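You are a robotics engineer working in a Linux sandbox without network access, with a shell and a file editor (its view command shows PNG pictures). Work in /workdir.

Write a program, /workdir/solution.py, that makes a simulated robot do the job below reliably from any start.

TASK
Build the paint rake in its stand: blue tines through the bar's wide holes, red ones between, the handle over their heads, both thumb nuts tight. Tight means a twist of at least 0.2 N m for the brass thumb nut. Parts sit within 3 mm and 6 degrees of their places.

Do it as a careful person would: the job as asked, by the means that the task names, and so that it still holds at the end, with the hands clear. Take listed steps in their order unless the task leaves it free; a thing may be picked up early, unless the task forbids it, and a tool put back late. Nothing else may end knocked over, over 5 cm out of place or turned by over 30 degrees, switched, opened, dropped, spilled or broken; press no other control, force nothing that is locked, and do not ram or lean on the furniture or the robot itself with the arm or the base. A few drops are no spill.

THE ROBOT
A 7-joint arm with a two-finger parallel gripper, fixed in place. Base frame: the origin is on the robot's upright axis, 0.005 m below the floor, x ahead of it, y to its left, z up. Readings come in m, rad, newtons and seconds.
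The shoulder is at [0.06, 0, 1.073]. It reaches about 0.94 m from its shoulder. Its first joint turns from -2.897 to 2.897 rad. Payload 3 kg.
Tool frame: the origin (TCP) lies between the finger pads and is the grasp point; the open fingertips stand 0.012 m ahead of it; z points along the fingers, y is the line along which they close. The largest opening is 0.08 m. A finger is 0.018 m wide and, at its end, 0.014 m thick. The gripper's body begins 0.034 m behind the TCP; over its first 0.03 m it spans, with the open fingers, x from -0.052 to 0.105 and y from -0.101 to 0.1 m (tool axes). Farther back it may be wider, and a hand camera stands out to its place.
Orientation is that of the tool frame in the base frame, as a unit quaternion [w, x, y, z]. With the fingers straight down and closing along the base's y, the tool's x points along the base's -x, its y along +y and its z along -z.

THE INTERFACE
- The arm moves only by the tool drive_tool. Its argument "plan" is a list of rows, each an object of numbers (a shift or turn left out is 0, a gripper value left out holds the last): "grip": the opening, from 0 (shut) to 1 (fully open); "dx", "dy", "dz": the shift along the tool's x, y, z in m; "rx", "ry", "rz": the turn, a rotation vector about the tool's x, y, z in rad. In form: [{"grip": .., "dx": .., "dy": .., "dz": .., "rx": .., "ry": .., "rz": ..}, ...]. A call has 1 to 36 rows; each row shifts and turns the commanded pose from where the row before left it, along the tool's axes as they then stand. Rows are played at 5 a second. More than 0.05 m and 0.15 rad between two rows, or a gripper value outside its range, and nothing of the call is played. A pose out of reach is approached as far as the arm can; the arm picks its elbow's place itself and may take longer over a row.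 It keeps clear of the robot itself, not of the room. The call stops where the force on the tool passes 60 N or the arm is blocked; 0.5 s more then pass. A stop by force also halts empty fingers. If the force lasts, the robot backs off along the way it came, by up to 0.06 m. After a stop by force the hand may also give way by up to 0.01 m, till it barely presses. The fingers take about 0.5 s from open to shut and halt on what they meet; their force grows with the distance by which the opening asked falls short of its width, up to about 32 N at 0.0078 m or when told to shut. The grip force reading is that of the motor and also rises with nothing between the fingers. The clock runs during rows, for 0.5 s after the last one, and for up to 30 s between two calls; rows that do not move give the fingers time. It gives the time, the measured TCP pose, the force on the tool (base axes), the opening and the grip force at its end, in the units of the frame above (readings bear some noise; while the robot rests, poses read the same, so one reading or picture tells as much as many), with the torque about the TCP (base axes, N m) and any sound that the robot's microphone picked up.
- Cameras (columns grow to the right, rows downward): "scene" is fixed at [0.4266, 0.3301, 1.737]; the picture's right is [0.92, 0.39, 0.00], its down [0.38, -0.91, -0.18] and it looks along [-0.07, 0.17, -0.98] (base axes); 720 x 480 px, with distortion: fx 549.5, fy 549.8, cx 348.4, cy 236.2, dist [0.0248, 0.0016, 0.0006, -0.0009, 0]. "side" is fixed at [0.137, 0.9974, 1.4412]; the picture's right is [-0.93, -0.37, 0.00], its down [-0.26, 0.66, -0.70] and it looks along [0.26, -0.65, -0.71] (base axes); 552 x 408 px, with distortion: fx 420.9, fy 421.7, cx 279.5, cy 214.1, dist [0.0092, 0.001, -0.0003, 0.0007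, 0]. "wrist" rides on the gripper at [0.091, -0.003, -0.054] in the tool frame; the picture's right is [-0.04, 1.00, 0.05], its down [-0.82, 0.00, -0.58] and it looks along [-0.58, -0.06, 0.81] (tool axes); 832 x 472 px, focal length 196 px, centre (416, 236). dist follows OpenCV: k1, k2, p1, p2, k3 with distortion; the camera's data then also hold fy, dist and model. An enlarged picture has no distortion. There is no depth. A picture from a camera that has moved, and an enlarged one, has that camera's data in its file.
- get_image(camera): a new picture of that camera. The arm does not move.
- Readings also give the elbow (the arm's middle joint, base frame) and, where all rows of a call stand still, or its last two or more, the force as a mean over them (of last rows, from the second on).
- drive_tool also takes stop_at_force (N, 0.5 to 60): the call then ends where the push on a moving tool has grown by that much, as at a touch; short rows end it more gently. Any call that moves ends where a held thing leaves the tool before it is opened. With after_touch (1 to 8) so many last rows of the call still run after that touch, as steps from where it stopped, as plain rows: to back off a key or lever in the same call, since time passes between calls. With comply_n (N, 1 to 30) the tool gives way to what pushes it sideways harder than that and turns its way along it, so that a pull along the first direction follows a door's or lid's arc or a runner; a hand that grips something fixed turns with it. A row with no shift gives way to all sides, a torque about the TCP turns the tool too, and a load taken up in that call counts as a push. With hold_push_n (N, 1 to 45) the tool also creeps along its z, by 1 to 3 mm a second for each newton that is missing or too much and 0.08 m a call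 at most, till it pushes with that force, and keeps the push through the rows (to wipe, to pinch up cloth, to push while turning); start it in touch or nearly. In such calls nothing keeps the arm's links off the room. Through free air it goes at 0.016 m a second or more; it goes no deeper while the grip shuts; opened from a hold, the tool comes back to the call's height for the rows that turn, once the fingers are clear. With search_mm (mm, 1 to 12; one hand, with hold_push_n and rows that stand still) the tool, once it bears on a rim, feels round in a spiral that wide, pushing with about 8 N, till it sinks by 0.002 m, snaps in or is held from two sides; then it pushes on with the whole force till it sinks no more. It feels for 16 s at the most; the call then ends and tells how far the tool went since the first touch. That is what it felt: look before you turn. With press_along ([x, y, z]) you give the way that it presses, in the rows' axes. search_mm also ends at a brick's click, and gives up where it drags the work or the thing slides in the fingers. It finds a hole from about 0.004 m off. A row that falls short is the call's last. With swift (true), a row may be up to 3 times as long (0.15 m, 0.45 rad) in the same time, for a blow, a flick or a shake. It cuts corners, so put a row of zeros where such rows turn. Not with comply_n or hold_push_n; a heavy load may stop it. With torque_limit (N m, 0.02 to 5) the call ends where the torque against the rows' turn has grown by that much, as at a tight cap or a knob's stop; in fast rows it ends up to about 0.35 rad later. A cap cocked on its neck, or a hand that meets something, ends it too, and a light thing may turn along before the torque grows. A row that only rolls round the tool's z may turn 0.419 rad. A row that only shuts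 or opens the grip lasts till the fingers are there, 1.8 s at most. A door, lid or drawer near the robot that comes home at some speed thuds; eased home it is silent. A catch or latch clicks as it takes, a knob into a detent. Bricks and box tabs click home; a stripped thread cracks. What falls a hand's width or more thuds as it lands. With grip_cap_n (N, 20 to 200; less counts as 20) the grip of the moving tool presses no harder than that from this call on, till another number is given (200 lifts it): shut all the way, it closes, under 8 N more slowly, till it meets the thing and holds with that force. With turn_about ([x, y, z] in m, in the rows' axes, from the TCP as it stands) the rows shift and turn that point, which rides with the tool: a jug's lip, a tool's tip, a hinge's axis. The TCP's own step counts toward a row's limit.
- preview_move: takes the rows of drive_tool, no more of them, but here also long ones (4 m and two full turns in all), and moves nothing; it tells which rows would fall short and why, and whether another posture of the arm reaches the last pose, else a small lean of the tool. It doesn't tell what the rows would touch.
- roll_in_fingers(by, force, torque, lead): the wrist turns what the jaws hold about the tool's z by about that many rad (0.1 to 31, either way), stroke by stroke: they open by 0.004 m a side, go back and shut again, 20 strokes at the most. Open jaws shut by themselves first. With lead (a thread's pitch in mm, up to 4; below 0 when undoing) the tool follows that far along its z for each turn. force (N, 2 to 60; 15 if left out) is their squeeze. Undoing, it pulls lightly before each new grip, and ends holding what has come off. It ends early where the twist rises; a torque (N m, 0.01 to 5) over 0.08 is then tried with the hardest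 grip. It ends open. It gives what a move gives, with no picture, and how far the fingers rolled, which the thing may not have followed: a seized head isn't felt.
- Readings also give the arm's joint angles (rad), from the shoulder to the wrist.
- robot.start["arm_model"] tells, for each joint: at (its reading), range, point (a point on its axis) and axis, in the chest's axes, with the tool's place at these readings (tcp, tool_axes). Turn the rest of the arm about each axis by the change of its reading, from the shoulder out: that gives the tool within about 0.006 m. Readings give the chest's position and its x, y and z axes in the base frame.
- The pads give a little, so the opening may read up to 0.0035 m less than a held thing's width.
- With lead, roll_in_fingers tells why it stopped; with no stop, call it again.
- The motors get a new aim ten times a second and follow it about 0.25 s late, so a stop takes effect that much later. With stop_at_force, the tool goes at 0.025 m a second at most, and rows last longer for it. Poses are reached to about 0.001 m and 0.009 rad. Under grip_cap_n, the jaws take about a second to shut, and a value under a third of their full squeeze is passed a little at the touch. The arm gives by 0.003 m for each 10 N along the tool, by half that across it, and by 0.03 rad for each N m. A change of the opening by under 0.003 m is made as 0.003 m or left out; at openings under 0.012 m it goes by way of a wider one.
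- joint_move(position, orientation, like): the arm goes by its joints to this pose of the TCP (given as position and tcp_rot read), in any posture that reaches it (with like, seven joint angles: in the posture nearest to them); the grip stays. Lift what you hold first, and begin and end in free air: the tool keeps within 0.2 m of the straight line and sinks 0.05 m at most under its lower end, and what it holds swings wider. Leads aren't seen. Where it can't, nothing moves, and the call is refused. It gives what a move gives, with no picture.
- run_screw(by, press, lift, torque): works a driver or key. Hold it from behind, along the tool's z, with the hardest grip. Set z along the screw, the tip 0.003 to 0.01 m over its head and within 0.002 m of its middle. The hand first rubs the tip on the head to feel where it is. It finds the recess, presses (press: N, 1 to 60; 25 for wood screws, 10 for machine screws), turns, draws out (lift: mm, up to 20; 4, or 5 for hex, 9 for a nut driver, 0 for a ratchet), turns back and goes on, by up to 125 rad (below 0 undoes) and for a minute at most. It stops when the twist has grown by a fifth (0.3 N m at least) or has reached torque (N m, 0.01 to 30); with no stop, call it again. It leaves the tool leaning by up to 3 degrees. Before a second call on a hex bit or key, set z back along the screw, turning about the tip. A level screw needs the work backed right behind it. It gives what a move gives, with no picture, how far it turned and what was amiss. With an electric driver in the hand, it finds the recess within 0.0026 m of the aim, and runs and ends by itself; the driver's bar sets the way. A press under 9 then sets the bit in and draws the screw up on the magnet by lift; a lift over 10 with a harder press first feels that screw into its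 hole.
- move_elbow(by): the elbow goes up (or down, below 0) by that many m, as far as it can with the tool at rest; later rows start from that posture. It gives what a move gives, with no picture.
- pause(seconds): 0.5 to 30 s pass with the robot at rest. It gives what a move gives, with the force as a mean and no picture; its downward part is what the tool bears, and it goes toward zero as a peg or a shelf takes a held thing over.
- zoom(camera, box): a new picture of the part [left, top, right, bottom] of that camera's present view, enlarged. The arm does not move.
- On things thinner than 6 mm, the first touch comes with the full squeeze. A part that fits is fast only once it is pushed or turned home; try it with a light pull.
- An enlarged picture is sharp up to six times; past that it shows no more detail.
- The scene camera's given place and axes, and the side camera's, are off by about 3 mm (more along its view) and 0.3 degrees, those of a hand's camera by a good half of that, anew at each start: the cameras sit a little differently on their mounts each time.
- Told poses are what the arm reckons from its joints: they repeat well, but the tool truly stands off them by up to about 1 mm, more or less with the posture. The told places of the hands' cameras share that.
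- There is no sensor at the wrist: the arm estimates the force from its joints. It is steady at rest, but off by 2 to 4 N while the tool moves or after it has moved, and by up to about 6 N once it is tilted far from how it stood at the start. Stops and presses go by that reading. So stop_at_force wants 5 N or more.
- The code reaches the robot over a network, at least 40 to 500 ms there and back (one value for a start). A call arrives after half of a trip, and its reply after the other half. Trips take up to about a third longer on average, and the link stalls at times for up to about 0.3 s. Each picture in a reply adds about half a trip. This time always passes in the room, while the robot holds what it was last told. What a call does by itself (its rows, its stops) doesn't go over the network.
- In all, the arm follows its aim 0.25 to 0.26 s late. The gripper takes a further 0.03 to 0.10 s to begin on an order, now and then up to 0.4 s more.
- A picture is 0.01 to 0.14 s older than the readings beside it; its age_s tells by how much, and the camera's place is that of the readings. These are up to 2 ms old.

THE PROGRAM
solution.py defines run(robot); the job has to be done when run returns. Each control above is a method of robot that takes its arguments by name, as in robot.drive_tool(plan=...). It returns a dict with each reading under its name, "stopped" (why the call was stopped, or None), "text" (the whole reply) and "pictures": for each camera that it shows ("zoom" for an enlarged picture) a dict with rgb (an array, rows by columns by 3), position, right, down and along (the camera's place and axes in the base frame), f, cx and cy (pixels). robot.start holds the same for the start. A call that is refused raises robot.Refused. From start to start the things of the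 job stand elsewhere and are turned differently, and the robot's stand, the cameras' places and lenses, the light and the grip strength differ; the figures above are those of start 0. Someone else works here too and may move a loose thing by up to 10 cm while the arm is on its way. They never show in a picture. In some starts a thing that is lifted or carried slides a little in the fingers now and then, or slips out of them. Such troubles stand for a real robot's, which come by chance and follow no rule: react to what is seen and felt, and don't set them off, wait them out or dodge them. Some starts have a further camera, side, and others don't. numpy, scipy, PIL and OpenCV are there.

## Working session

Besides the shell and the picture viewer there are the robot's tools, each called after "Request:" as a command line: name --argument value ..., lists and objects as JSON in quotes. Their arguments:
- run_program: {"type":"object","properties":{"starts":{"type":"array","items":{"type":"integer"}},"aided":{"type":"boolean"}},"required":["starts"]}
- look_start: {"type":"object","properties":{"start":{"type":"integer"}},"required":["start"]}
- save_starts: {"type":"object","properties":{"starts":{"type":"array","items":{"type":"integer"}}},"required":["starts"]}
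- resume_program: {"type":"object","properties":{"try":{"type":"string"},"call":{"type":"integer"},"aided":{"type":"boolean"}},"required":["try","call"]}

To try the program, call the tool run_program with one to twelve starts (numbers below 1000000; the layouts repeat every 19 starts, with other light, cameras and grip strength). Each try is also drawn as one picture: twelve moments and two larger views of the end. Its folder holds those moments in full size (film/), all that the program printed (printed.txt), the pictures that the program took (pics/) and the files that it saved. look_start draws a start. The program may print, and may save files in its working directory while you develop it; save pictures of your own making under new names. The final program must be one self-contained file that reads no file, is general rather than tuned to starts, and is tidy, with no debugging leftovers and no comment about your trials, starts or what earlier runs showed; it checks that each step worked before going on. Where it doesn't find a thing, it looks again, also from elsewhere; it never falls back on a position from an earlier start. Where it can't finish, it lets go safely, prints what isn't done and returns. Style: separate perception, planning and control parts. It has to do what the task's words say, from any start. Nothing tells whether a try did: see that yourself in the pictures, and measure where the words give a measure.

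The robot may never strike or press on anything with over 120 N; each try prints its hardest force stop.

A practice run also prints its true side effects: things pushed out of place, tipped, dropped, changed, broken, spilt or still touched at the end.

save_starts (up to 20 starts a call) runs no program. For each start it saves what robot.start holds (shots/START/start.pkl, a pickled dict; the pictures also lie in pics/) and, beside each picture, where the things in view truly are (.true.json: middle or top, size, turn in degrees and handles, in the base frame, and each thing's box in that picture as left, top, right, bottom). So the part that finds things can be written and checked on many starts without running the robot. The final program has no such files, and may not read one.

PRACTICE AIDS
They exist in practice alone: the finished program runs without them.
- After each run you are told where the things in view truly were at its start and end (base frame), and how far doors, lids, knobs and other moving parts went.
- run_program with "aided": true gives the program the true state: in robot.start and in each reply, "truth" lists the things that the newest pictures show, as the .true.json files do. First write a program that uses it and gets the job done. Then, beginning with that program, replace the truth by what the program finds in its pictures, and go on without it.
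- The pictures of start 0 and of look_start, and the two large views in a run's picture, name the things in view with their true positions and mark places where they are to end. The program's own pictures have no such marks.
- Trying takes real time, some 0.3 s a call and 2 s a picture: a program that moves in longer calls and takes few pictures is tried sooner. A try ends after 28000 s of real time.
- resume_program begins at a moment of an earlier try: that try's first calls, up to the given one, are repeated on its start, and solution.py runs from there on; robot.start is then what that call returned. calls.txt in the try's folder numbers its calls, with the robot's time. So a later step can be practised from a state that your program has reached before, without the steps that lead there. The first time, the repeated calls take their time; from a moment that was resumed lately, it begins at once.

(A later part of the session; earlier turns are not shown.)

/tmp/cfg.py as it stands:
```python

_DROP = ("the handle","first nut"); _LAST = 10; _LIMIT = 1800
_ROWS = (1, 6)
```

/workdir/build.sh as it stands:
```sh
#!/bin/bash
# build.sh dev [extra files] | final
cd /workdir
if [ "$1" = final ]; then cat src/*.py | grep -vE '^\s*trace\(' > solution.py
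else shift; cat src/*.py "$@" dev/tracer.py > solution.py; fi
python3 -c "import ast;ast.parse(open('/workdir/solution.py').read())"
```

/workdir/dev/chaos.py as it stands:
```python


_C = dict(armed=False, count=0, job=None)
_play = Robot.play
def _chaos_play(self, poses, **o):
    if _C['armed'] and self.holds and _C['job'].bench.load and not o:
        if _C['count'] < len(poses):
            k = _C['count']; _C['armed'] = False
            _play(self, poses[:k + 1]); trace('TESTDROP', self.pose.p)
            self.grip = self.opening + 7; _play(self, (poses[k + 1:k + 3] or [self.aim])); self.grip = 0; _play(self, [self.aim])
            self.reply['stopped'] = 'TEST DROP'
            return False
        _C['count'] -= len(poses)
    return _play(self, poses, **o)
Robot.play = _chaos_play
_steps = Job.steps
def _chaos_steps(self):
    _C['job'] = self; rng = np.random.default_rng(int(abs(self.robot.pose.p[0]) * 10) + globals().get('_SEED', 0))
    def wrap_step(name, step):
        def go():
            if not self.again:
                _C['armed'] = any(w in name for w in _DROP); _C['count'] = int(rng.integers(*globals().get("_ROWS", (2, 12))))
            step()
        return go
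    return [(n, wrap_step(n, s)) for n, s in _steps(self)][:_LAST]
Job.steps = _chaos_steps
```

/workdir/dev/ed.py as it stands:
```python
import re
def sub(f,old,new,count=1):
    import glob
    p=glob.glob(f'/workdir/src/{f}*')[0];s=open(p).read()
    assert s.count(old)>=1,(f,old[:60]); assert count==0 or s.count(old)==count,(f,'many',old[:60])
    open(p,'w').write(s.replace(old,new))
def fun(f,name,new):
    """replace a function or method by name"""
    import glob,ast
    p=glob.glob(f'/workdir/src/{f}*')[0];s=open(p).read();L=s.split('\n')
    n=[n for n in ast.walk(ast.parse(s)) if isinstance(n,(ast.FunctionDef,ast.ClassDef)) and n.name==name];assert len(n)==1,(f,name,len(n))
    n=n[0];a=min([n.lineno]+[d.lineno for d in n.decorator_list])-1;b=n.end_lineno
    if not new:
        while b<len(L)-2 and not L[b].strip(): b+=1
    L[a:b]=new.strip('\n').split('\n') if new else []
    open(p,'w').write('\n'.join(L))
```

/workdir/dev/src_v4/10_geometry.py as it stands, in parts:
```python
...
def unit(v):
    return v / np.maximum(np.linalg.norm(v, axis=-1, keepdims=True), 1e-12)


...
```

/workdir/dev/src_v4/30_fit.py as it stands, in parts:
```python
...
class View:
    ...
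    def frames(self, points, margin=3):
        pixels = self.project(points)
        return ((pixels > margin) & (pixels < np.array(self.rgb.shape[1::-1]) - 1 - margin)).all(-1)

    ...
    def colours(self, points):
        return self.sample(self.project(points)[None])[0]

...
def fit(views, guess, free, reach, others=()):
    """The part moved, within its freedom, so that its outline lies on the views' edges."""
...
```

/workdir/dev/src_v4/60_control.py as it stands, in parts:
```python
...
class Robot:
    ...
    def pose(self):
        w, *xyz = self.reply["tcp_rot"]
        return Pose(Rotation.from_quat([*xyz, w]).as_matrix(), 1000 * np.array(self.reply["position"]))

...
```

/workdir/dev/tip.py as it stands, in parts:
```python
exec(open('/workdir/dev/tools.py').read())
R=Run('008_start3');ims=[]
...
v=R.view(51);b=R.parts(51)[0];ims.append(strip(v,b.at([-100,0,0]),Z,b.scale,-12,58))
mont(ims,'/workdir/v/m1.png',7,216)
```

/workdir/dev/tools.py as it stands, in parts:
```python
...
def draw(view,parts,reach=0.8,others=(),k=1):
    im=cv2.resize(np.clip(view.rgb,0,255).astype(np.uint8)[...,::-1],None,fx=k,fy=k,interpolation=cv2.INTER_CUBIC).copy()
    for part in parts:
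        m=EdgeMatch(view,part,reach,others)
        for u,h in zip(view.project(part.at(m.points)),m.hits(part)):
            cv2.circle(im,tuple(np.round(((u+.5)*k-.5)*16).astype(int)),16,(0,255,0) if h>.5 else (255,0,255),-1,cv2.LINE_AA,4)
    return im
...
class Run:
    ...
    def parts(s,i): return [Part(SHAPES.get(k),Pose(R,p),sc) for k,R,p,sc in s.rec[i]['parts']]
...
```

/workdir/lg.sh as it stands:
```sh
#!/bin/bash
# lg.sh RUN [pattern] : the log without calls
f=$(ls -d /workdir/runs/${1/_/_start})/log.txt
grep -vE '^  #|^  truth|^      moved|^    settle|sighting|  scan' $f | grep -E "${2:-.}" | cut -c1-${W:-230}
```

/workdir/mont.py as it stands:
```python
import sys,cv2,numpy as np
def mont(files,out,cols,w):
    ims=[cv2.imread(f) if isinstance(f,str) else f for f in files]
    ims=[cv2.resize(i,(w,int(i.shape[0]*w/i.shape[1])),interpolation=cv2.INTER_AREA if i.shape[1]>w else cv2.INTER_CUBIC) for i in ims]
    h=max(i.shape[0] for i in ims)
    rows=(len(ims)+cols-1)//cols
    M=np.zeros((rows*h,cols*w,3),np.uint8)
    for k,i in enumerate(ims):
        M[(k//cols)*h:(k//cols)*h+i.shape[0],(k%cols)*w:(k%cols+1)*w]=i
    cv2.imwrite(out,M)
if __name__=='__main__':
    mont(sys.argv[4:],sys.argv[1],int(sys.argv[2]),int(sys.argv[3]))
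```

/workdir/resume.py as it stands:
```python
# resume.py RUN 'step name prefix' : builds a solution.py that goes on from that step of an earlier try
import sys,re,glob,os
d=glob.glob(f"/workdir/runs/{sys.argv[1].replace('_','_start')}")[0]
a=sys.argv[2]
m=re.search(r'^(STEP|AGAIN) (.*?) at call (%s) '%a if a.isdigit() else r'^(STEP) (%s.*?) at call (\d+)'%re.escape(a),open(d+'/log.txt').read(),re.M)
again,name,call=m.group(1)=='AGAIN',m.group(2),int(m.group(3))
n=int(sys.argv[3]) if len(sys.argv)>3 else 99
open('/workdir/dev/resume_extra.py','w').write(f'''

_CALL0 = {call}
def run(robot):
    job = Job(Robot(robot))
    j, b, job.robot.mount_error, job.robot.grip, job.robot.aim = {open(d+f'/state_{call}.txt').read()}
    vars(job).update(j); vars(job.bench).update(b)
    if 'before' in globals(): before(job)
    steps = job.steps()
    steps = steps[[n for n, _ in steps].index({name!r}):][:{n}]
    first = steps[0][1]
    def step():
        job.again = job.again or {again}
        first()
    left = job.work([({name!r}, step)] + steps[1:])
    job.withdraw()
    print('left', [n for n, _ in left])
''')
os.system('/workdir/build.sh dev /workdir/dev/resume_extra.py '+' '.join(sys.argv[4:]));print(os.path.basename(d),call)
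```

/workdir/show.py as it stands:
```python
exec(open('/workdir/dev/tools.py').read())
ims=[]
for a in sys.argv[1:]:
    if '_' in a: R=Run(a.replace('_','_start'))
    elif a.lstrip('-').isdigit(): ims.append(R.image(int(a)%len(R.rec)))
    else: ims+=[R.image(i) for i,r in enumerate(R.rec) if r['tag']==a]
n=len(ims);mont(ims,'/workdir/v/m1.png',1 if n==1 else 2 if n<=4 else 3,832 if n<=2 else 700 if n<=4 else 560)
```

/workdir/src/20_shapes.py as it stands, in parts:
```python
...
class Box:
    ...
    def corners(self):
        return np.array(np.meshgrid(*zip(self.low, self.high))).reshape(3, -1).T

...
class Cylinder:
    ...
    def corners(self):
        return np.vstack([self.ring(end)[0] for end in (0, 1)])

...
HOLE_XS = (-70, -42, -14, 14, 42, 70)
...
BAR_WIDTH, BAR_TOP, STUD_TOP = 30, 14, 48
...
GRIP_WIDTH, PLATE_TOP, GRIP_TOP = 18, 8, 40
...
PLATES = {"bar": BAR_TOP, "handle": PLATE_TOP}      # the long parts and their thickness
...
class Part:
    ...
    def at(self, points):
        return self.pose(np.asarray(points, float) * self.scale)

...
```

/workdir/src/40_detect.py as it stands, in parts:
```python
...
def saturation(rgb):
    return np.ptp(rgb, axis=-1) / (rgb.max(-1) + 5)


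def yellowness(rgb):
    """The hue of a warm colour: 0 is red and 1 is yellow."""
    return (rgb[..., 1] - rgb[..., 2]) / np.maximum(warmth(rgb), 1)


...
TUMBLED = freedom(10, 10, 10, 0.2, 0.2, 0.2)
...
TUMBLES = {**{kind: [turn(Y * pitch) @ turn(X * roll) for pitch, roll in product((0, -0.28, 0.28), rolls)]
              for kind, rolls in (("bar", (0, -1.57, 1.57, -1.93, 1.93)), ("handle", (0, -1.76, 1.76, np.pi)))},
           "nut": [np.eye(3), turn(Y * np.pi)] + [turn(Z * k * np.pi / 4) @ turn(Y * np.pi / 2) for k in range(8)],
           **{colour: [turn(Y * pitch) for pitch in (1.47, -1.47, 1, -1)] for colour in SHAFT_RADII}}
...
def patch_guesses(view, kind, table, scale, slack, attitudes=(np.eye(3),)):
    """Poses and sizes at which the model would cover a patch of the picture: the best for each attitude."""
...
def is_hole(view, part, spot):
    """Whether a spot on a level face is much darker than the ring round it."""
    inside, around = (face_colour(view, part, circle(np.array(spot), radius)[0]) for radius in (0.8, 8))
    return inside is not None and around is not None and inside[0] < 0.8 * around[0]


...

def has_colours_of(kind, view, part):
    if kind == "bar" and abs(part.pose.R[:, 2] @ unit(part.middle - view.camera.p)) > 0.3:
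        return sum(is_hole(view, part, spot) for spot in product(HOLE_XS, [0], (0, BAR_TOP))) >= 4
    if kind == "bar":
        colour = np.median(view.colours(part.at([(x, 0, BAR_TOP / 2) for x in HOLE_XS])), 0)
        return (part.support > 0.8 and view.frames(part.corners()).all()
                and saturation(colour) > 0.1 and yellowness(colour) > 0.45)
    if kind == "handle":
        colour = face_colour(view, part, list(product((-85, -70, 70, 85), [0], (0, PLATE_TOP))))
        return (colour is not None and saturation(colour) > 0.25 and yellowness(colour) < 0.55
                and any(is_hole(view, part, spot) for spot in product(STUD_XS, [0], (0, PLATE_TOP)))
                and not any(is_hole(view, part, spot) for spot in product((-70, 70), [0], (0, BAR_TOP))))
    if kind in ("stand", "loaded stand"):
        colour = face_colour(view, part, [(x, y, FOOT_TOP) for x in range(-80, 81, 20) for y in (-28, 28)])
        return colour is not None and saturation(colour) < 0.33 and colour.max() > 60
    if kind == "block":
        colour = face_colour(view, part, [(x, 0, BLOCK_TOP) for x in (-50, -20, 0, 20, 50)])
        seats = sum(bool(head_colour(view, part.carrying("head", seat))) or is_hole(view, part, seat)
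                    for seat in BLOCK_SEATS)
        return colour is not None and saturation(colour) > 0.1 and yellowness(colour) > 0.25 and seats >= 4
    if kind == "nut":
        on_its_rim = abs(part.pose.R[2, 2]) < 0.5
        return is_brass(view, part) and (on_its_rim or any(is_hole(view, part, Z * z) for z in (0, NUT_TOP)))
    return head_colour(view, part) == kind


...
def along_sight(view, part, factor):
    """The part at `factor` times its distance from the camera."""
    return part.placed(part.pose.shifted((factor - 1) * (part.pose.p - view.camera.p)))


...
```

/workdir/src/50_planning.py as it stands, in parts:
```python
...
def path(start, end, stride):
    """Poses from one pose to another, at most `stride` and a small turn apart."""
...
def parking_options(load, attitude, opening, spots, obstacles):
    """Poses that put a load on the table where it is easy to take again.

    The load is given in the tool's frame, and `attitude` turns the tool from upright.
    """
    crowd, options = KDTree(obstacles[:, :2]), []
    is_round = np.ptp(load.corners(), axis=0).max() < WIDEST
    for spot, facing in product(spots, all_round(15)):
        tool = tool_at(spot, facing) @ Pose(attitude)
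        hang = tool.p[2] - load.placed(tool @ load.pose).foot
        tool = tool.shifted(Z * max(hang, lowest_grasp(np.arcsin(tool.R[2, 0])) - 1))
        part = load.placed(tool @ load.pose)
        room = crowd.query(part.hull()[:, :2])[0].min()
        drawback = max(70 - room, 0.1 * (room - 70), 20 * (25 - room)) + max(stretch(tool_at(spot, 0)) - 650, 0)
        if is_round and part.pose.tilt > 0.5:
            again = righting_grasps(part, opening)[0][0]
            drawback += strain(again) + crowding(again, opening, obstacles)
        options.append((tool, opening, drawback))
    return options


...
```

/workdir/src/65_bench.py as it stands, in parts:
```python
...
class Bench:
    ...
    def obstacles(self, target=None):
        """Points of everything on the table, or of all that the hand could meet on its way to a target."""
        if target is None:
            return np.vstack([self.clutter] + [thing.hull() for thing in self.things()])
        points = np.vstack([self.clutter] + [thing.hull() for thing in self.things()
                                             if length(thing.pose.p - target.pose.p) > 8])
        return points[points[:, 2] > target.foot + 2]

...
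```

```bash
cd /workdir && grep -vE "moved|settle" runs/025_start32/log.txt | grep -A32 "TESTDROP" | cut -c1-200 | grep -v "^  truth" ; W=200 ./lg.sh 025_35 | grep -A14 TESTDROP;  W=200 ./lg.sh 025_31 | grep -A24 TESTDROP
```

```text
TESTDROP [467.5 504.  818.9]
  #188 drive 2  t 289.60 [422.7 558.  818.4] F [0.5, 0.3, 0.4] Mz 0.06 open 23.20 0.00 q [ 0.24  1.74 -0.23  0.73 -1.32]
  #189 drive 1  t 290.60 [422.8 558.  818.5] F [0.3, 0.7, 0.2] Mz 0.08 open 0.00 48.10 q [ 0.24  1.74 -0.24  0.72 -1.32] heard: thud, thud
TROUBLE the handle a move was cut short (TEST DROP)
  #190 drive 6  t 292.40 [422.8 558.  818.5] F [0.3, 0.6, 0.3] Mz 0.06 open 0.00 47.60 q [ 0.24  1.74 -0.24  0.72 -1.32]
  #191 drive 1  t 293.20 [423.6 558.1 833.4] F [0.0, 0.5, -1.7] Mz -0.09 open 0.00 47.20 q [ 0.25  1.74 -0.23  0.75 -1.32]
AGAIN the handle at call 191 real 191 cpu 11
  #192 drive 15  t 297.20 [369.6 672.5 849. ] F [0.0, 0.1, -0.4] Mz -0.04 open 79.90 0.10 q [-0.05  1.34  0.05  0.94  0.33]
  track stand [pic 50 rec 66] <stand [346.12 649.16 689.1 ] yaw 134.60 tilt 0.0 sup 0.76>
  track bar [pic 50 rec 67] <bar [346.9  649.05 735.54] yaw 134.60 tilt 0.0 sup 0.98> [-0.21 -0.06  0.16]
  #194 drive 5  t 299.00 [434.4 594.7 854.1] F [0.0, 0.8, 0.7] Mz 0.08 open 79.90 0.10 q [-0.07  1.56  0.07  0.85  0.09]
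  candidates handle [pic 51 rec 68]
inspect handle [pic 51 rec 69] None <handle [411.31 567.29 689.09] yaw 140.85 tilt 0.0 sup 0.00>
  #196 drive 5  t 301.40 [396.4 543.8 929.1] F [2.0, -0.1, -0.3] Mz -0.10 open 79.90 0.00 q [-0.05  1.85  0.02  0.85 -0.02]
  candidates handle [pic 52 rec 70]
  #198 drive 25  t 308.40 [425.6 591.  929.3] F [-0.2, 0.2, 0.2] Mz 0.01 open 79.90 0.10 q [ 0.45  1.58 -0.33  0.99 -2.96]
  candidates handle [pic 53 rec 71]
  #200 drive 14  t 313.50 [434.6 553.6 928.9] F [1.2, 1.1, -1.1] Mz 0.04 open 79.90 0.10 q [ 0.19  1.73 -0.12  0.9  -1.53]
  candidates handle [pic 54 rec 72]
  #202 drive 25  t 320.20 [388.1 581.4 928.5] F [0.8, -0.2, 0.0] Mz -0.04 open 79.90 0.00 q [-0.29  1.72  0.19  0.93  1.5 ]
  candidates handle [pic 55 rec 73] <handle [369.82 626.33 739.98] yaw 136.65 tilt 159.8 sup 0.58>
  #204 drive 12  t 324.10 [393.7 653.8 857.9] F [-0.1, 0.7, 1.0] Mz 0.01 open 79.90 0.10 q [-0.03  1.38  0.03  0.94  0.27]
  candidates handle [pic 56 rec 74]
inspect handle [pic 56 rec 75] None <handle [369.82 626.33 739.98] yaw 136.65 tilt 159.8 sup 0.58>
  #206 drive 7  t 327.50 [349.1 657.2 959.8] F [0.7, 0.5, -0.2] Mz -0.03 open 79.90 0.10 q [ 0.05  1.44 -0.04  1.07  0.02]
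  #207 drive 1 {'stop_at_force': 15} t 328.30 [350.3 657.1 958.6] F [0.6, 0.9, 0.0] Mz 0.02 open 79.90 0.10 q [ 0.05  1.44 -0.03  1.07  0.02]
  candidates handle [pic 57 rec 76]
  candidates handle [pic 58 rec 77]
  #210 drive 9  t 332.70 [581.5 554.7 959. ] F [0.1, 0.7, 0.2] Mz -0.03 open 79.90 0.10 q [-0.07  1.14  0.06  1.19 -0.02]
  #211 drive 1 {'stop_at_force': 15} t 333.50 [581.3 554.8 959.1] F [0.2, 0.6, 0.1] Mz 0.00 open 79.90 0.10 q [-0.07  1.14  0.06  1.19 -0.02]
  candidates handle [pic 59 rec 78]
TESTDROP [632.5  98.4 933. ]
TROUBLE the handle a move was cut short (TEST DROP)
AGAIN the handle at call 166 real 188 cpu 11
  track stand [pic 44 rec 52] <stand [593.96 248.27 785.35] yaw 114.37 tilt 0.0 sup 0.73>
  track bar [pic 44 rec 53] <bar [593.83 247.55 840.25] yaw 114.63 tilt 0.0 sup 0.95> [ 0.22  0.68 -0.01]
  candidates handle [pic 45 rec 54]
inspect handle [pic 45 rec 55] None <handle [609.39 178.78 785.42] yaw 117.33 tilt 0.0 sup 0.00>
  candidates handle [pic 46 rec 56]
  candidates handle [pic 47 rec 57] <handle [590.36 113.29 802.  ] yaw 128.54 tilt 99.7 sup 0.78>
  candidates handle [pic 48 rec 58]
inspect handle [pic 48 rec 59] None <handle [590.36 113.29 802.  ] yaw 128.54 tilt 99.7 sup 0.78>
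  candidates handle [pic 49 rec 60] <handle [590.58 114.06 800.63] yaw 128.70 tilt 100.4 sup 0.74> <handle [578.06 283.79 846.19] yaw 114.56 tilt 2.7 sup 0.57>
  candidates handle [pic 50 rec 61]
inspect handle [pic 50 rec 62] None <handle [590.58 114.06 800.63] yaw 128.70 tilt 100.4 sup 0.74>
  candidates handle [pic 51 rec 63]
TESTDROP [739.  341.1 935.9]
TROUBLE the handle a move was cut short (TEST DROP)
AGAIN the handle at call 176 real 190 cpu 12
  track stand [pic 45 rec 54] <stand [500.1  601.96 784.8 ] yaw 141.33 tilt 0.0 sup 0.79>
  track bar [pic 45 rec 55] <bar [500.66 602.12 841.96] yaw 141.33 tilt 0.0 sup 0.93> [ 0.03 -0.13  0.05]
  candidates handle [pic 46 rec 56]
inspect handle [pic 46 rec 57] None <handle [678.74 408.55 784.68] yaw 130.71 tilt 0.0 sup 0.00>
  candidates handle [pic 47 rec 58] <handle [676.95 313.76 826.46] yaw 148.42 tilt 178.3 sup 0.90>
inspect handle [pic 48 rec 59] <handle [677.15 314.16 826.47] yaw 148.45 tilt 178.3 sup 0.86>
  two views [pic 48 rec 60] <handle [676.81 314.3  826.45] yaw 148.37 tilt 179.7 sup 0.90> 0.03
  two views [pic 49 rec 61] <handle [676.81 314.3  826.45] yaw 148.37 tilt 179.7 sup 0.90>
      option <[727.88 282.83 829.66] [-173.02   49.     -0.44]> 41.27 stretch 637.17 room 100.00 cost 13.20
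  last look [pic 50 rec 62] <handle [676.89 314.84 826.33] yaw 148.36 tilt 179.7 sup 1.00> [ 0.08  0.54 -0.1 ]
      option <[688.07 392.94 826.75] [143.56  38.47  11.06]> 38.60 stretch 668.17 room 23.17 cost 9.43
  candidates handle [pic 51 rec 63]
inspect handle [pic 51 rec 64] None <handle [636.42 361.96 824.4 ] yaw 29.69 tilt 148.1 sup 0.00>
  candidates handle [pic 52 rec 65]
  candidates handle [pic 53 rec 66]
  candidates handle [pic 54 rec 67]
  candidates handle [pic 55 rec 68]
  candidates handle [pic 56 rec 69]
  candidates handle [pic 57 rec 70]
  candidates handle [pic 58 rec 71]
  candidates handle [pic 59 rec 72]
  candidates handle [pic 60 rec 73]
```

```bash
cd /workdir && cat > /tmp/t2.py <<'E'
exec(open('dev/tools.py').read())
ims=[]
for run,ref,recs in (('025_start35',51,(54,58,56)),('025_start31',53,(63,65,66)),('025_start32',65,(68,70,71))):
  R=Run(run);b=R.parts(ref)[0];table=b.pose.p[2];scale=b.scale
  for i in recs:
    view=R.view(i)
    G=patch_guesses(view,'handle',table,scale,(1,1.5),TUMBLES['handle'])
    print(run,i,len(G))
    out=[]
    for g in G:
        g2=replace(along_sight(view,g,scale[0]/g.scale[0]),scale=scale)
        p=fit([view],g2,TUMBLED,6)
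        out.append((p.support,g,p))
    out.sort(key=lambda a:-a[0])
    for s,g,p in out[:3]:
        c=np.median(view.colours(p.at([(x,0,4) for x in (-85,-70,70,85)])),0)
        print('  ',round(s,2),p.middle,round(np.degrees(p.pose.tilt)),round(p.foot-table,1),has_colours_of('handle',view,p),c,round(yellowness(c),2),round(saturation(c),2),'slant %.2f'%abs(p.pose.R[:, 2] @ unit(p.middle - view.camera.p)))
    ims.append(draw(view,[o[2] for o in out[:1]]))
mont(ims,'/workdir/v/m1.png',3,560)
E
python3 /tmp/t2.py; grep -n "0.008)" runs/025_start32/log.txt | cut -c1-100; grep -n "heard" runs/025_start32/log.txt | cut -c1-200; grep -n "0.391, 0.701" runs/025_start32/log.txt | cut -c1-50
```

```text
025_start35 54 26
   0.81 [568.26 121.76 804.63] 180 -0.1 False [128.32  92.1   76.59] 0.3 0.39 slant 0.99
   0.6 [567.42 123.07 803.39] 3 -5.9 True [158.31 102.74  76.75] 0.32 0.5 slant 0.99
   0.59 [605.28 243.7  822.65] 22 3.9 False [240.26 196.09 154.05] 0.49 0.35 slant 0.64
025_start35 58 9
   0.99 [587.69 111.32 800.72] 100 -0.7 False [219.65 153.68 121.36] 0.33 0.44 slant 0.10
   0.34 [566.84 127.7  835.7 ] 105 -11.4 False [144.63 105.71  86.75] 0.33 0.39 slant 0.04
   0.31 [570.31  98.33 826.13] 5 20.3 False [81.34 72.61 74.92] -0.36 0.1 slant 0.99
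025_start35 56 39
   1.0 [588.08 112.25 799.7 ] 101 -3.7 False [180.44 121.79  95.4 ] 0.31 0.46 slant 0.01
   0.58 [589.98 108.12 824.06] 100 -3.9 False [127.79  97.58  88.47] 0.23 0.3 slant 0.04
   0.58 [594.48 246.34 836.67] 178 29.0 False [152.37 134.1  130.21] 0.18 0.14 slant 0.87
025_start31 63 12
   0.99 [634.79 360.49 797.06] 105 -3.8 False [180.53 124.86  91.24] 0.38 0.48 slant 0.02
   0.41 [621.36 350.82 825.1 ] 104 -4.4 False [140.46 107.16  90.71] 0.33 0.34 slant 0.02
   0.4 [656.86 361.93 829.03] 105 -4.8 False [148.8  111.51  94.15] 0.32 0.36 slant 0.00
025_start31 65 36
   0.99 [635.67 358.69 796.59] 98 -4.6 False [208.2  144.59 105.21] 0.38 0.48 slant 0.04
   0.73 [612.27 347.9  817.54] 98 4.1 False [210.6  148.31 107.56] 0.4 0.48 slant 0.04
   0.48 [640.8  345.34 823.42] 6 15.8 False [78.37 71.77 71.16] 0.08 0.09 slant 0.91
025_start31 66 28
   0.77 [497.61 604.48 869.25] 4 58.7 False [146.06 135.14 122.19] 0.54 0.16 slant 0.63
   0.72 [635.06 357.94 798.78] 98 -0.5 False [165.56 117.88  87.31] 0.39 0.46 slant 0.25
   0.72 [499.67 602.94 838.44] 177 30.4 False [134.41 124.12 113.95] 0.5 0.15 slant 0.65
025_start32 68 6
   0.37 [394.73 675.87 703.71] 30 -20.5 False [76.88 62.77 55.73] 0.33 0.26 slant 0.81
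   0.23 [384.01 658.04 727.84] 23 -5.3 False [66.42 50.62 44.3 ] 0.29 0.31 slant 0.64
   0.23 [398.11 668.99 697.37] 96 -17.2 False [68.4  56.38 48.17] 0.41 0.28 slant 0.57
025_start32 70 44
   0.61 [341.74 633.1  756.35] 172 48.6 False [204.5  160.09 103.68] 0.56 0.48 slant 0.73
   0.6 [326.47 689.94 708.62] 154 -0.5 False [197.72 134.75  82.31] 0.45 0.57 slant 0.86
   0.57 [346.59 640.6  759.89] 14 49.5 False [228.64 193.28 131.24] 0.64 0.42 slant 0.67
025_start32 71 67
   0.83 [372.7  667.86 711.86] 75 3.0 False [167.51 148.8  135.07] 0.42 0.19 slant 0.01
   0.76 [330.53 631.32 730.53] 117 24.1 False [66.1  48.87 42.78] 0.26 0.33 slant 0.01
   0.66 [366.81 662.95 712.64] 166 0.2 False [145.66 128.56 116.21] 0.42 0.2 slant 0.95
384:  truth ('rake handle', (0.364, 0.294, 0.008), -174.0, 0)
383:  #189 drive 1  t 290.60 [422.8 558.  818.5] F [0.3, 0.7, 0.2] Mz 0.08 open 0.00 48.10 q [ 0.24  1.74 -0.24  0.72 -1.32] heard: thud, thud
382:  truth ('rake handle', (0.45, 0.391, 0.701), 
```

View /workdir/v/m1.png

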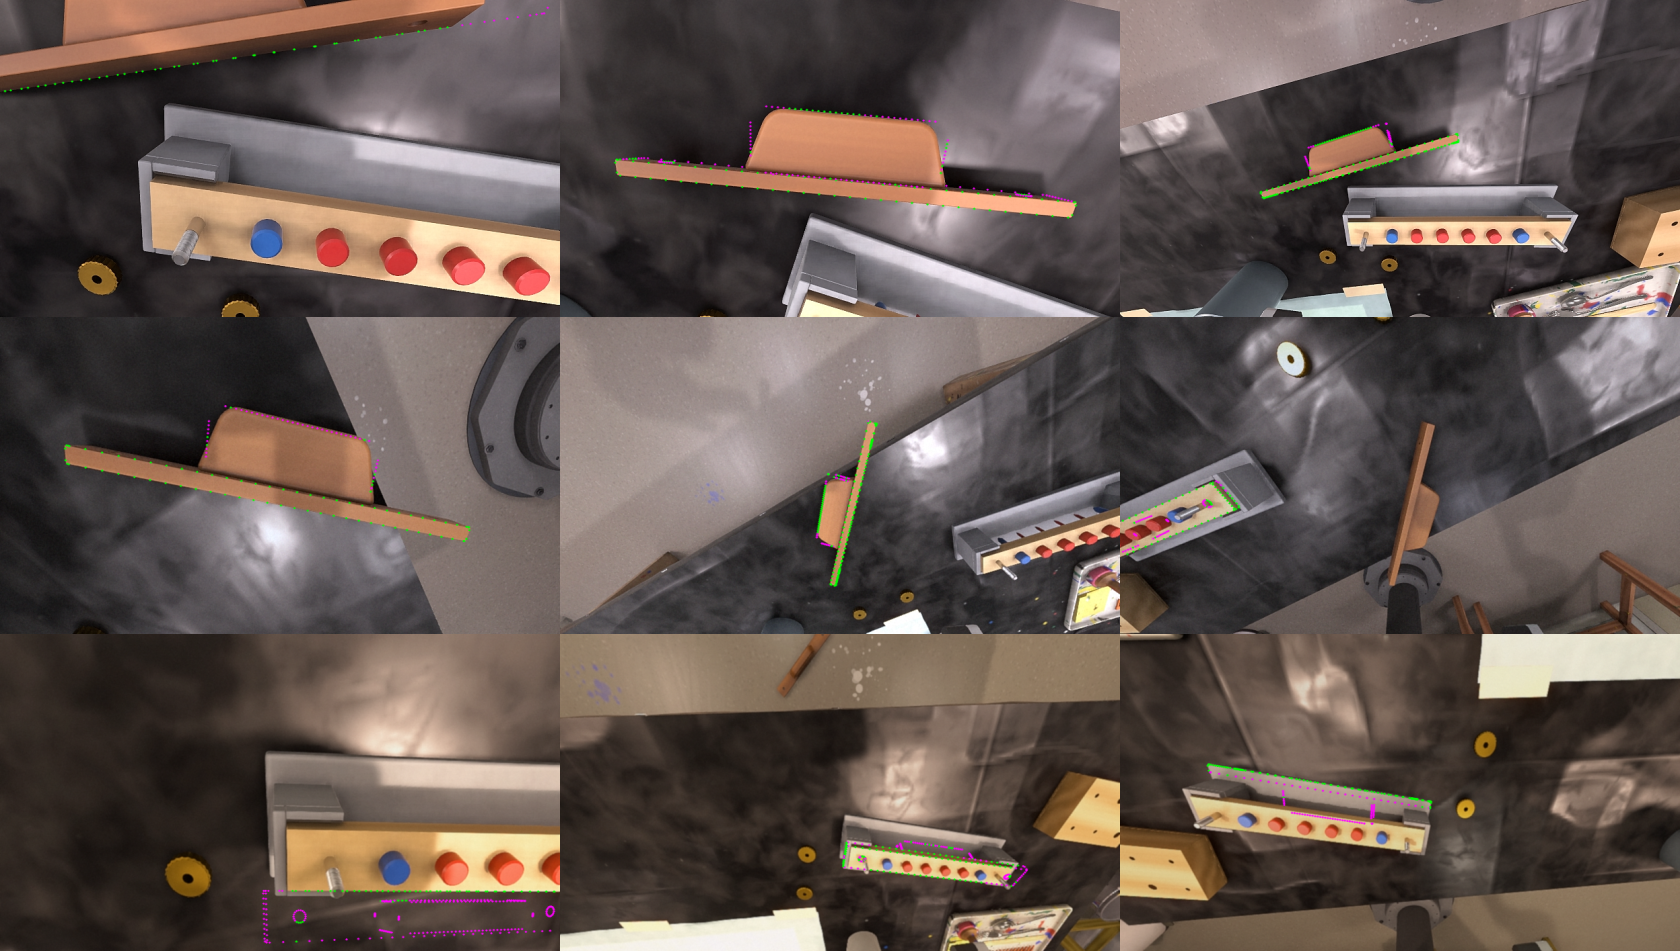

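```bash
cd /workdir && python3 - <<'E'
import sys;sys.path.insert(0,'dev')
from ed import *
sub('40','''    if kind == "bar" and abs(part.pose.R[:, 2] @ unit(part.middle - view.camera.p)) > 0.3:
        return sum(is_hole(view, part, spot) for spot in product(HOLE_XS, [0], (0, BAR_TOP))) >= 4
    if kind == "bar":
        colour = np.median(view.colours(part.at([(x, 0, BAR_TOP / 2) for x in HOLE_XS])), 0)
        return (part.support > 0.8 and view.frames(part.corners()).all()
                and saturation(colour) > 0.1 and yellowness(colour) > 0.45)
''','''    if kind in PLATES and abs(part.pose.R[:, 2] @ unit(part.middle - view.camera.p)) < 0.3:
        return part.support > 0.8 and view.frames(part.corners()).all() and has_flank_of(kind, view, part)
    if kind == "bar":
        return sum(is_hole(view, part, spot) for spot in product(HOLE_XS, [0], (0, BAR_TOP))) >= 4
''')
sub('40','''def has_colours_of(kind, view, part):
''','''def has_flank_of(kind, view, part):
    """Whether a long part that is seen from the side, where its holes don't show, is of the right wood."""
    z = BAR_TOP / 2 if kind == "bar" else GRIP_TOP / 2
    colour = np.median(view.colours(part.at([(x, 0, z) for x in range(-30, 31, 10)])), 0)
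    if kind == "bar":
        return saturation(colour) > 0.1 and yellowness(colour) > 0.45
    return saturation(colour) > 0.25 and yellowness(colour) < 0.55


def has_colours_of(kind, view, part):
''')
sub('50','''    crowd, options = KDTree(obstacles[:, :2]), []
    is_round''','''    crowd, table, options = KDTree(obstacles[:, :2]), KDTree(spots), []
    is_round''')
sub('50','''        if is_round and part.pose.tilt > 0.5:''','''        drawback += table.query(part.corners())[0].max()
        if is_round and part.pose.tilt > 0.5:''')
E
python3 resume.py 025_31 176 1
```

```text
025_start31 176
```

Request:
resume_program --try "025_start31" --call 176 --aided true

```text
start 31: the program ran to its end; ended at 453 s after 86 calls; force stops 0; side effects: none; picture: runs/026_start31/film.png
truly, at the start (base frame, m): grey rake stand middle [0.499, 0.602, 0.817], turned -39.0 degrees; rake bar middle [0.484, 0.467, 0.809], turned -27.0 degrees; broad blue tine middle [0.277, 0.674, 0.819], turned -31.0 degrees; fine red tine middle [0.258, 0.705, 0.819], turned -27.0 degrees; fine red tine middle [0.296, 0.643, 0.819], turned 165.0 degrees; fine red tine middle [0.311, 0.695, 0.819], turned -171.0 degrees; fine red tine middle [0.33, 0.664, 0.819], turned -67.0 degrees; broad blue tine middle [0.292, 0.726, 0.819], turned 43.0 degrees; rake handle middle [0.729, 0.353, 0.805], turned -52.0 degrees; brass thumb nut middle [0.712, 0.529, 0.791], turned 7.0 degrees; brass thumb nut middle [0.789, 0.477, 0.791], turned -46.0 degrees
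truly, at the end (base frame, m): grey rake stand middle [0.499, 0.602, 0.817], turned -39.0 degrees; rake bar middle [0.5, 0.602, 0.866], turned -39.0 degrees; broad blue tine middle [0.45, 0.643, 0.839], turned -50.0 degrees; fine red tine middle [0.51, 0.594, 0.839], turned -74.0 degrees; fine red tine middle [0.47, 0.626, 0.839], turned 106.0 degrees; fine red tine middle [0.53, 0.578, 0.839], turned -162.0 degrees; fine red tine middle [0.491, 0.61, 0.839], turned -57.0 degrees; broad blue tine middle [0.55, 0.562, 0.839], turned 40.0 degrees; rake handle middle [0.499, 0.602, 0.89], turned -39.0 degrees; brass thumb nut middle [0.712, 0.529, 0.791], turned 7.0 degrees; brass thumb nut middle [0.789, 0.477, 0.791], turned -46.0 degrees; rubber dabber middle [0.503, 0.812, 0.824], turned -34.0 degrees; white-tipped stir stick middle [0.756, 0.709, 0.844], turned 131.0 degrees; tine block middle [0.294, 0.685, 0.81], turned -59.0 degrees; white paint cup middle [0.767, 0.697, 0.827], turned -68.0 degrees; teaspoon middle [0.398, 0.873, 0.796], turned -30.0 degrees
left []
```

```bash
cd /workdir && printf '\n_DROP = ("tine 1","tine 3","tine 5"); _LAST = 8; _LIMIT = 1500\n_ROWS = (3, 12)\n' > /tmp/cfg.py; ./build.sh dev /tmp/cfg.py dev/chaos.py
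```

```text
(no output)
```

Request:
run_program --starts '[37,38,39,40,41,42]' --aided true

```text
start 37: the program ran to its end; ended at 239 s after 149 calls; force stops 0; side effects: none; picture: runs/027_start37/film.png
truly, at the start (base frame, m): grey rake stand middle [0.366, 0.473, 0.798], turned -36.0 degrees; rake bar middle [0.318, 0.381, 0.79], turned -46.0 degrees; broad blue tine middle [0.243, 0.619, 0.8], turned -85.0 degrees; fine red tine middle [0.218, 0.645, 0.8], turned -34.0 degrees; fine red tine middle [0.267, 0.594, 0.8], turned 19.0 degrees; fine red tine middle [0.271, 0.646, 0.8], turned 16.0 degrees; fine red tine middle [0.295, 0.621, 0.8], turned -158.0 degrees; broad blue tine middle [0.246, 0.672, 0.8], turned -100.0 degrees; rake handle middle [0.508, 0.209, 0.785], turned -49.0 degrees; brass thumb nut middle [0.512, 0.317, 0.772], turned -101.0 degrees; brass thumb nut middle [0.538, 0.402, 0.772], turned -49.0 degrees; brush pot middle [0.749, 0.15, 0.818], turned 138.0 degrees
truly, at the end (base frame, m): grey rake stand middle [0.366, 0.473, 0.798], turned -36.0 degrees; rake bar middle [0.366, 0.473, 0.847], turned -36.0 degrees; broad blue tine middle [0.23, 0.61, 0.82], turned -73.0 degrees; fine red tine middle [0.218, 0.645, 0.8], turned -34.0 degrees; fine red tine middle [0.267, 0.593, 0.8], turned 14.0 degrees; fine red tine middle [0.271, 0.646, 0.8], turned 16.0 degrees; fine red tine middle [0.295, 0.621, 0.8], turned -158.0 degrees; broad blue tine middle [0.246, 0.672, 0.8], turned -100.0 degrees; rake handle middle [0.508, 0.209, 0.785], turned -49.0 degrees; brass thumb nut middle [0.512, 0.317, 0.772], turned -101.0 degrees; brass thumb nut middle [0.538, 0.402, 0.772], turned -49.0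 degrees; tine block middle [0.257, 0.633, 0.791], turned -46.0 degrees; teaspoon middle [0.363, 0.728, 0.775], turned -44.0 degrees; rubber dabber middle [0.451, 0.643, 0.803], turned -48.0 degrees; fork middle [0.402, 0.738, 0.777], turned -48.0 degrees; tool tray middle [0.431, 0.738, 0.772], turned -48.0 degrees
tine 1 (blue): a move was cut short (TEST DROP)
tine 1 (blue): the part is no longer where it was
tine 1 (blue): the part is no longer where it was
tine 1 (blue): the part is no longer where it was
tine 1 (blue): the part is no longer where it was
tine 1 (blue): the part is no longer where it was
tine 1 (blue): the part is no longer where it was
tine 1 (blue): the part is no longer where it was
Not done: tine 1 (blue), tine 2 (red), tine 3 (red), tine 4 (red), tine 5 (red), tine 6 (blue)

start 38: the program ran to its end; ended at 850 s after 390 calls; force stops 0; side effects: none; picture: runs/027_start38/film.png
truly, at the start (base frame, m): grey rake stand middle [0.459, 0.591, 0.756], turned -28.0 degrees; rake bar middle [0.61, 0.336, 0.748], turned 145.0 degrees; broad blue tine middle [0.248, 0.681, 0.757], turned -91.0 degrees; fine red tine middle [0.223, 0.708, 0.757], turned 120.0 degrees; fine red tine middle [0.272, 0.655, 0.757], turned -164.0 degrees; fine red tine middle [0.277, 0.708, 0.757], turned 4.0 degrees; fine red tine middle [0.301, 0.682, 0.757], turned 27.0 degrees; broad blue tine middle [0.252, 0.735, 0.757], turned 152.0 degrees; rake handle middle [0.342, 0.478, 0.745], turned -34.0 degrees; brass thumb nut middle [0.67, 0.47, 0.733], turned -23.0 degrees; brass thumb nut middle [0.619, 0.545, 0.733], turned 6.0 degrees
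truly, at the end (base frame, m): grey rake stand middle [0.459, 0.591, 0.756], turned -28.0 degrees; rake bar middle [0.46, 0.591, 0.799], turned 152.0 degrees; broad blue tine middle [0.404, 0.621, 0.775], turned 122.0 degrees; fine red tine middle [0.47, 0.585, 0.775], turned 40.0 degrees; fine red tine middle [0.426, 0.609, 0.775], turned 136.0 degrees; fine red tine middle [0.384, 0.579, 0.736], turned -27.0 degrees; fine red tine middle [0.448, 0.597, 0.775], turned 87.0 degrees; broad blue tine middle [0.252, 0.735, 0.757], turned 152.0 degrees; rake handle middle [0.342, 0.478, 0.745], turned -34.0 degrees; brass thumb nut middle [0.67, 0.47, 0.733], turned -23.0 degrees; brass thumb nut middle [0.619, 0.545, 0.733], turned 6.0 degrees; tine block middle [0.262, 0.695, 0.749], turned -47.0 degrees; teaspoon middle [0.401, 0.77, 0.736], turned 6.0 degrees; rubber dabber middle [0.527, 0.783, 0.764], turned 2.0 degrees; fork middle [0.42, 0.807, 0.739], turned 2.0 degrees; tool tray middle [0.438, 0.828, 0.733], turned 2.0 degrees
tine 1 (blue): a move was cut short (TEST DROP)
tine 1 (blue): the part is no longer where it was
tine 1 (blue): the part is no longer where it was
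tine 1 (blue): the part is no longer where it was
tine 1 (blue): the part is no longer where it was
tine 3 (red): a move was cut short (TEST DROP)
tine 3 (red): something is in the hand's way
tine 5 (red): a move was cut short (TEST DROP)
tine 5 (red): the part is no longer where it was
tine 5 (red): the part is no longer where it was
tine 5 (red): the part is no longer where it was
tine 5 (red): the part is no longer where it was
tine 5 (red): the part is no longer where it was
tine 5 (red): the part is no longer where it was
tine 5 (red): the part is no longer where it was
Not done: tine 5 (red), tine 6 (blue)

start 39: the program ran to its end; ended at 660 s after 333 calls; force stops 0; side effects: rake tine was dropped, not set down; picture: runs/027_start39/film.png
truly, at the start (base frame, m): grey rake stand middle [0.571, 0.33, 0.855], turned -63.0 degrees; rake bar middle [0.452, 0.329, 0.847], turned -58.0 degrees; broad blue tine middle [0.395, 0.508, 0.857], turned -4.0 degrees; fine red tine middle [0.371, 0.54, 0.857], turned -50.0 degrees; fine red tine middle [0.42, 0.477, 0.857], turned -81.0 degrees; fine red tine middle [0.43, 0.535, 0.857], turned -133.0 degrees; fine red tine middle [0.455, 0.504, 0.857], turned 88.0 degrees; broad blue tine middle [0.405, 0.567, 0.857], turned 116.0 degrees; rake handle middle [0.608, 0.064, 0.843], turned -62.0 degrees; brass thumb nut middle [0.73, 0.175, 0.831], turned -38.0 degrees; brass thumb nut middle [0.66, 0.08, 0.831], turned -85.0 degrees; tine block middle [0.413, 0.522, 0.848], turned -52.0 degrees; teaspoon middle [0.609, 0.614, 0.836], turned -60.0 degrees; rubber dabber middle [0.671, 0.503, 0.87], turned -64.0 degrees
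truly, at the end (base frame, m): grey rake stand middle [0.587, 0.341, 0.855], turned -71.0 degrees; rake bar middle [0.586, 0.34, 0.9], turned -71.0 degrees; broad blue tine middle [0.563, 0.406, 0.875], turned 17.0 degrees; fine red tine middle [0.582, 0.353, 0.875], turned -6.0 degrees; fine red tine middle [0.572, 0.38, 0.875], turned -40.0 degrees; fine red tine middle [0.485, 0.481, 0.829], turned -81.0 degrees; fine red tine middle [0.591, 0.327, 0.875], turned 89.0 degrees; broad blue tine middle [0.406, 0.567, 0.857], turned 117.0 degrees; rake handle middle [0.614, 0.062, 0.843], turned -66.0 degrees; brass thumb nut middle [0.73, 0.175, 0.831], turned -38.0 degrees; brass thumb nut middle [0.66, 0.08, 0.831], turned -85.0 degrees; tine block middle [0.413, 0.522, 0.848], turned -52.0 degrees; rubber dabber middle [0.671, 0.503, 0.87], turned -64.0 degrees; teaspoon middle [0.609, 0.614, 0.836], turned -60.0 degrees; fork middle [0.651, 0.612, 0.839], turned -64.0 degrees; tool tray middle [0.679, 0.604, 0.833], turned -64.0 degrees
tine 1 (blue): a move was cut short (TEST DROP)
tine 3 (red): a move was cut short (TEST DROP)
tine 5 (red): a move was cut short (TEST DROP)
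tine 5 (red): the part is no longer where it was
tine 5 (red): the part is no longer where it was
tine 5 (red): the part is no longer where it was
tine 5 (red): the part is no longer where it was
tine 5 (red): the part is no longer where it was
tine 5 (red): the part is no longer where it was
tine 5 (red): the part is no longer where it was
Not done: tine 5 (red), tine 6 (blue)

start 40: the program ran to its end; ended at 553 s after 299 calls; force stops 0; side effects: none; picture: runs/027_start40/film.png
truly, at the start (base frame, m): grey rake stand middle [0.388, 0.603, 0.749], turned -34.0 degrees; rake bar middle [0.343, 0.526, 0.742], turned -33.0 degrees; broad blue tine middle [0.181, 0.726, 0.751], turned -104.0 degrees; fine red tine middle [0.145, 0.734, 0.751], turned 125.0 degrees; fine red tine middle [0.218, 0.719, 0.751], turned 169.0 degrees; fine red tine middle [0.189, 0.766, 0.751], turned -108.0 degrees; fine red tine middle [0.226, 0.759, 0.751], turned 77.0 degrees; broad blue tine middle [0.153, 0.773, 0.751], turned -86.0 degrees; rake handle middle [0.57, 0.372, 0.738], turned -29.0 degrees; brass thumb nut middle [0.644, 0.558, 0.727], turned 21.0 degrees; brass thumb nut middle [0.6, 0.433, 0.727], turned 29.0 degrees; white-tipped stir stick middle [0.56, 0.661, 0.786], turned 152.0 degrees
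truly, at the end (base frame, m): grey rake stand middle [0.388, 0.603, 0.749], turned -34.0 degrees; rake bar middle [0.388, 0.604, 0.791], turned -34.0 degrees; broad blue tine middle [0.335, 0.64, 0.768], turned 146.0 degrees; fine red tine middle [0.378, 0.611, 0.768], turned 68.0 degrees; fine red tine middle [0.357, 0.626, 0.768], turned -151.0 degrees; fine red tine middle [0.42, 0.583, 0.768], turned -124.0 degrees; fine red tine middle [0.4, 0.597, 0.768], turned 67.0 degrees; broad blue tine middle [0.442, 0.568, 0.768], turned -95.0 degrees; rake handle middle [0.57, 0.372, 0.738], turned -29.0 degrees; brass thumb nut middle [0.644, 0.558, 0.727], turned 21.0 degrees; brass thumb nut middle [0.6, 0.433, 0.727], turned 29.0 degrees; white-tipped stir stick middle [0.56, 0.661, 0.786], turned 152.0 degrees; white paint cup middle [0.576, 0.653, 0.767], turned -48.0 degrees; rubber dabber middle [0.415, 0.818, 0.76], turned -29.0 degrees; tall clear cup middle [0.585, 0.807, 0.771], turned -88.0 degrees; brush pot middle [0.684, 0.753, 0.775], turned 123.0 degrees
tine 1 (blue): a move was cut short (TEST DROP)
tine 3 (red): a move was cut short (TEST DROP)
tine 5 (red): a move was cut short (TEST DROP)
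The rake is built and both nuts are tight.

start 41: the program ran to its end; ended at 500 s after 254 calls; force stops 0; side effects: none; picture: runs/027_start41/film.png
truly, at the start (base frame, m): grey rake stand middle [0.464, 0.527, 0.826], turned -31.0 degrees; rake bar middle [0.346, 0.417, 0.818], turned -44.0 degrees; broad blue tine middle [0.232, 0.655, 0.828], turned -36.0 degrees; fine red tine middle [0.202, 0.687, 0.828], turned -45.0 degrees; fine red tine middle [0.262, 0.623, 0.828], turned 105.0 degrees; fine red tine middle [0.267, 0.688, 0.828], turned -20.0 degrees; fine red tine middle [0.298, 0.656, 0.828], turned -6.0 degrees; broad blue tine middle [0.237, 0.72, 0.828], turned 168.0 degrees; rake handle middle [0.64, 0.188, 0.814], turned -35.0 degrees; brass thumb nut middle [0.642, 0.331, 0.8], turned -102.0 degrees; brass thumb nut middle [0.672, 0.262, 0.8], turned 69.0 degrees
truly, at the end (base frame, m): grey rake stand middle [0.464, 0.527, 0.826], turned -31.0 degrees; rake bar middle [0.464, 0.528, 0.876], turned -31.0 degrees; broad blue tine middle [0.398, 0.568, 0.848], turned -169.0 degrees; fine red tine middle [0.202, 0.687, 0.828], turned -45.0 degrees; fine red tine middle [0.425, 0.552, 0.848], turned 65.0 degrees; fine red tine middle [0.267, 0.688, 0.828], turned -20.0 degrees; fine red tine middle [0.334, 0.648, 0.797], turned 145.0 degrees; broad blue tine middle [0.237, 0.72, 0.828], turned 168.0 degrees; rake handle middle [0.64, 0.188, 0.814], turned -35.0 degrees; brass thumb nut middle [0.642, 0.331, 0.8], turned -102.0 degrees; brass thumb nut middle [0.672, 0.262, 0.8], turned 69.0 degrees; tine block middle [0.25, 0.671, 0.819], turned -47.0 degrees; rubber dabber middle [0.462, 0.694, 0.832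], turned -65.0 degrees; teaspoon middle [0.396, 0.818, 0.803], turned -61.0 degrees; fork middle [0.443, 0.816, 0.805], turned -65.0 degrees; tool tray middle [0.475, 0.806, 0.8], turned -65.0 degrees
tine 1 (blue): a move was cut short (TEST DROP)
tine 3 (red): a move was cut short (TEST DROP)
tine 3 (red): the part is no longer where it was
tine 3 (red): the part is no longer where it was
tine 3 (red): the part is no longer where it was
tine 3 (red): the part is no longer where it was
tine 3 (red): the part is no longer where it was
tine 3 (red): the part is no longer where it was
tine 3 (red): the part is no longer where it was
Not done: tine 3 (red), tine 4 (red), tine 5 (red), tine 6 (blue)

start 42: the program ran to its end; ended at 405 s after 211 calls; force stops 0; side effects: rake tine was dropped, not set down; picture: runs/027_start42/film.png
truly, at the start (base frame, m): grey rake stand middle [0.381, 0.692, 0.774], turned -32.0 degrees; rake bar middle [0.303, 0.554, 0.767], turned -31.0 degrees; broad blue tine middle [0.145, 0.715, 0.776], turned 72.0 degrees; fine red tine middle [0.117, 0.741, 0.776], turned 106.0 degrees; fine red tine middle [0.174, 0.69, 0.776], turned 47.0 degrees; fine red tine middle [0.174, 0.747, 0.776], turned -151.0 degrees; fine red tine middle [0.202, 0.721, 0.776], turned -151.0 degrees; broad blue tine middle [0.145, 0.772, 0.776], turned 82.0 degrees; rake handle middle [0.574, 0.404, 0.763], turned -37.0 degrees; brass thumb nut middle [0.543, 0.609, 0.75], turned -33.0 degrees; brass thumb nut middle [0.62, 0.516, 0.75], turned -53.0 degrees; tine block middle [0.16, 0.731, 0.768], turned -42.0 degrees
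truly, at the end (base frame, m): grey rake stand middle [0.381, 0.692, 0.774], turned -32.0 degrees; rake bar middle [0.38, 0.692, 0.821], turned -32.0 degrees; broad blue tine middle [0.323, 0.727, 0.795], turned 56.0 degrees; fine red tine middle [0.391, 0.684, 0.795], turned 36.0 degrees; fine red tine middle [0.346, 0.713, 0.795], turned -13.0 degrees; fine red tine middle [0.414, 0.67, 0.795], turned -161.0 degrees; fine red tine middle [0.368, 0.699, 0.795], turned -156.0 degrees; broad blue tine middle [0.436, 0.656, 0.795], turned 81.0 degrees; rake handle middle [0.574, 0.404, 0.763], turned -37.0 degrees; brass thumb nut middle [0.543, 0.609, 0.75], turned -33.0 degrees; brass thumb nut middle [0.62, 0.516, 0.75], turned -53.0 degrees; white-tipped stir stick middle [0.617, 0.726, 0.804], turned 172.0 degrees; white paint cup middle [0.633, 0.724, 0.786], turned -28.0 degrees; rubber dabber middle [0.434, 0.887, 0.785], turned 5.0 degrees; teaspoon middle [0.316, 0.869, 0.753], turned 9.0 degrees; tall clear cup middle [0.682, 0.818, 0.798], turned -48.0 degrees
tine 1 (blue): a move was cut short (TEST DROP)
tine 3 (red): a move was cut short (TEST DROP)
tine 5 (red): a move was cut short (TEST DROP)
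The rake is built and both nuts are tight.
```

```bash
cd /workdir && a=""; for s in 37 38 39 41; do echo == $s; W=170 ./lg.sh 027_$s | grep -B3 "no longer" | grep -E "option|last look|two views" | tail -3; a="$a 027_$s $(./lg.sh 027_$s | grep -B1 'no longer' | grep -oP 'rec \K\d+' | tail -1)"; done; a="$a 027_38 $(./lg.sh 027_38 | grep -B1 'no longer' | grep -oP 'rec \K\d+' | head -1)"; python3 show.py $a; grep -n "rake stand" runs/027_start39/log.txt | grep -o "^[0-9]*\|('grey[^)]*)[^)]*)" | paste - - 
```

```text
== 37
  last look [pic 53 rec 112] <head [241.15 620.17 816.08] yaw 133.95 tilt 0.0 sup 0.33> [-1.91  1.06  0.01]
      option <[242.94 619.12 829.13] [179.79  -8.68   0.  ]> 24 stretch 558.80 room 9.92 cost 6.09
  last look [pic 58 rec 127] <head [241.35 620.01 816.14] yaw 133.95 tilt 0.0 sup 0.34> [-1.6   0.89  0.  ]
== 38
  two views [pic 137 rec 302] <red [390.53 592.24 741.7 ] yaw 69.09 tilt 70.3 sup 0.93>
      option <[387.36 580.64 741.65] [-147.21  -84.99  -22.25]> 25.74 stretch 545.21 room -1.15 cost 245.72
  last look [pic 138 rec 303] <red [388.66 592.15 740.53] yaw 69.10 tilt 70.3 sup 0.46> [-1.87 -0.09 -0.16]
== 39
  two views [pic 108 rec 214] <red [499.12 486.63 829.12] yaw 108.44 tilt 83.7 sup 0.91>
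      option <[504.15 488.74 835.73] [  9.42 179.75   0.  ]> 29.42 stretch 573.21 room 3.93 cost 80.20
  last look [pic 109 rec 215] <red [499.85 486.3  828.39] yaw 109.16 tilt 83.9 sup 0.19> [ 0.73 -0.33 -0.8 ]
== 41
  two views [pic 89 rec 185] <red [328.87 632.21 799.77] yaw -10.87 tilt 83.8 sup 0.79>
      option <[330.66 647.66 806.71] [ -35.09 -165.07   -3.52]> 72.87 stretch 617.39 room -1.93 cost 281.32
  last look [pic 90 rec 186] <red [330.66 633.41 800.13] yaw -10.68 tilt 83.7 sup 0.13> [1.8  1.2  0.91]
2	('grey rake stand', (0.571, 0.33, 0.855), -63.0, 0)
59	('grey rake stand', (0.585, 0.34, 0.855), -70.0, 0)
64	('grey rake stand', (0.587, 0.341, 0.855), -71.0, 0)
```

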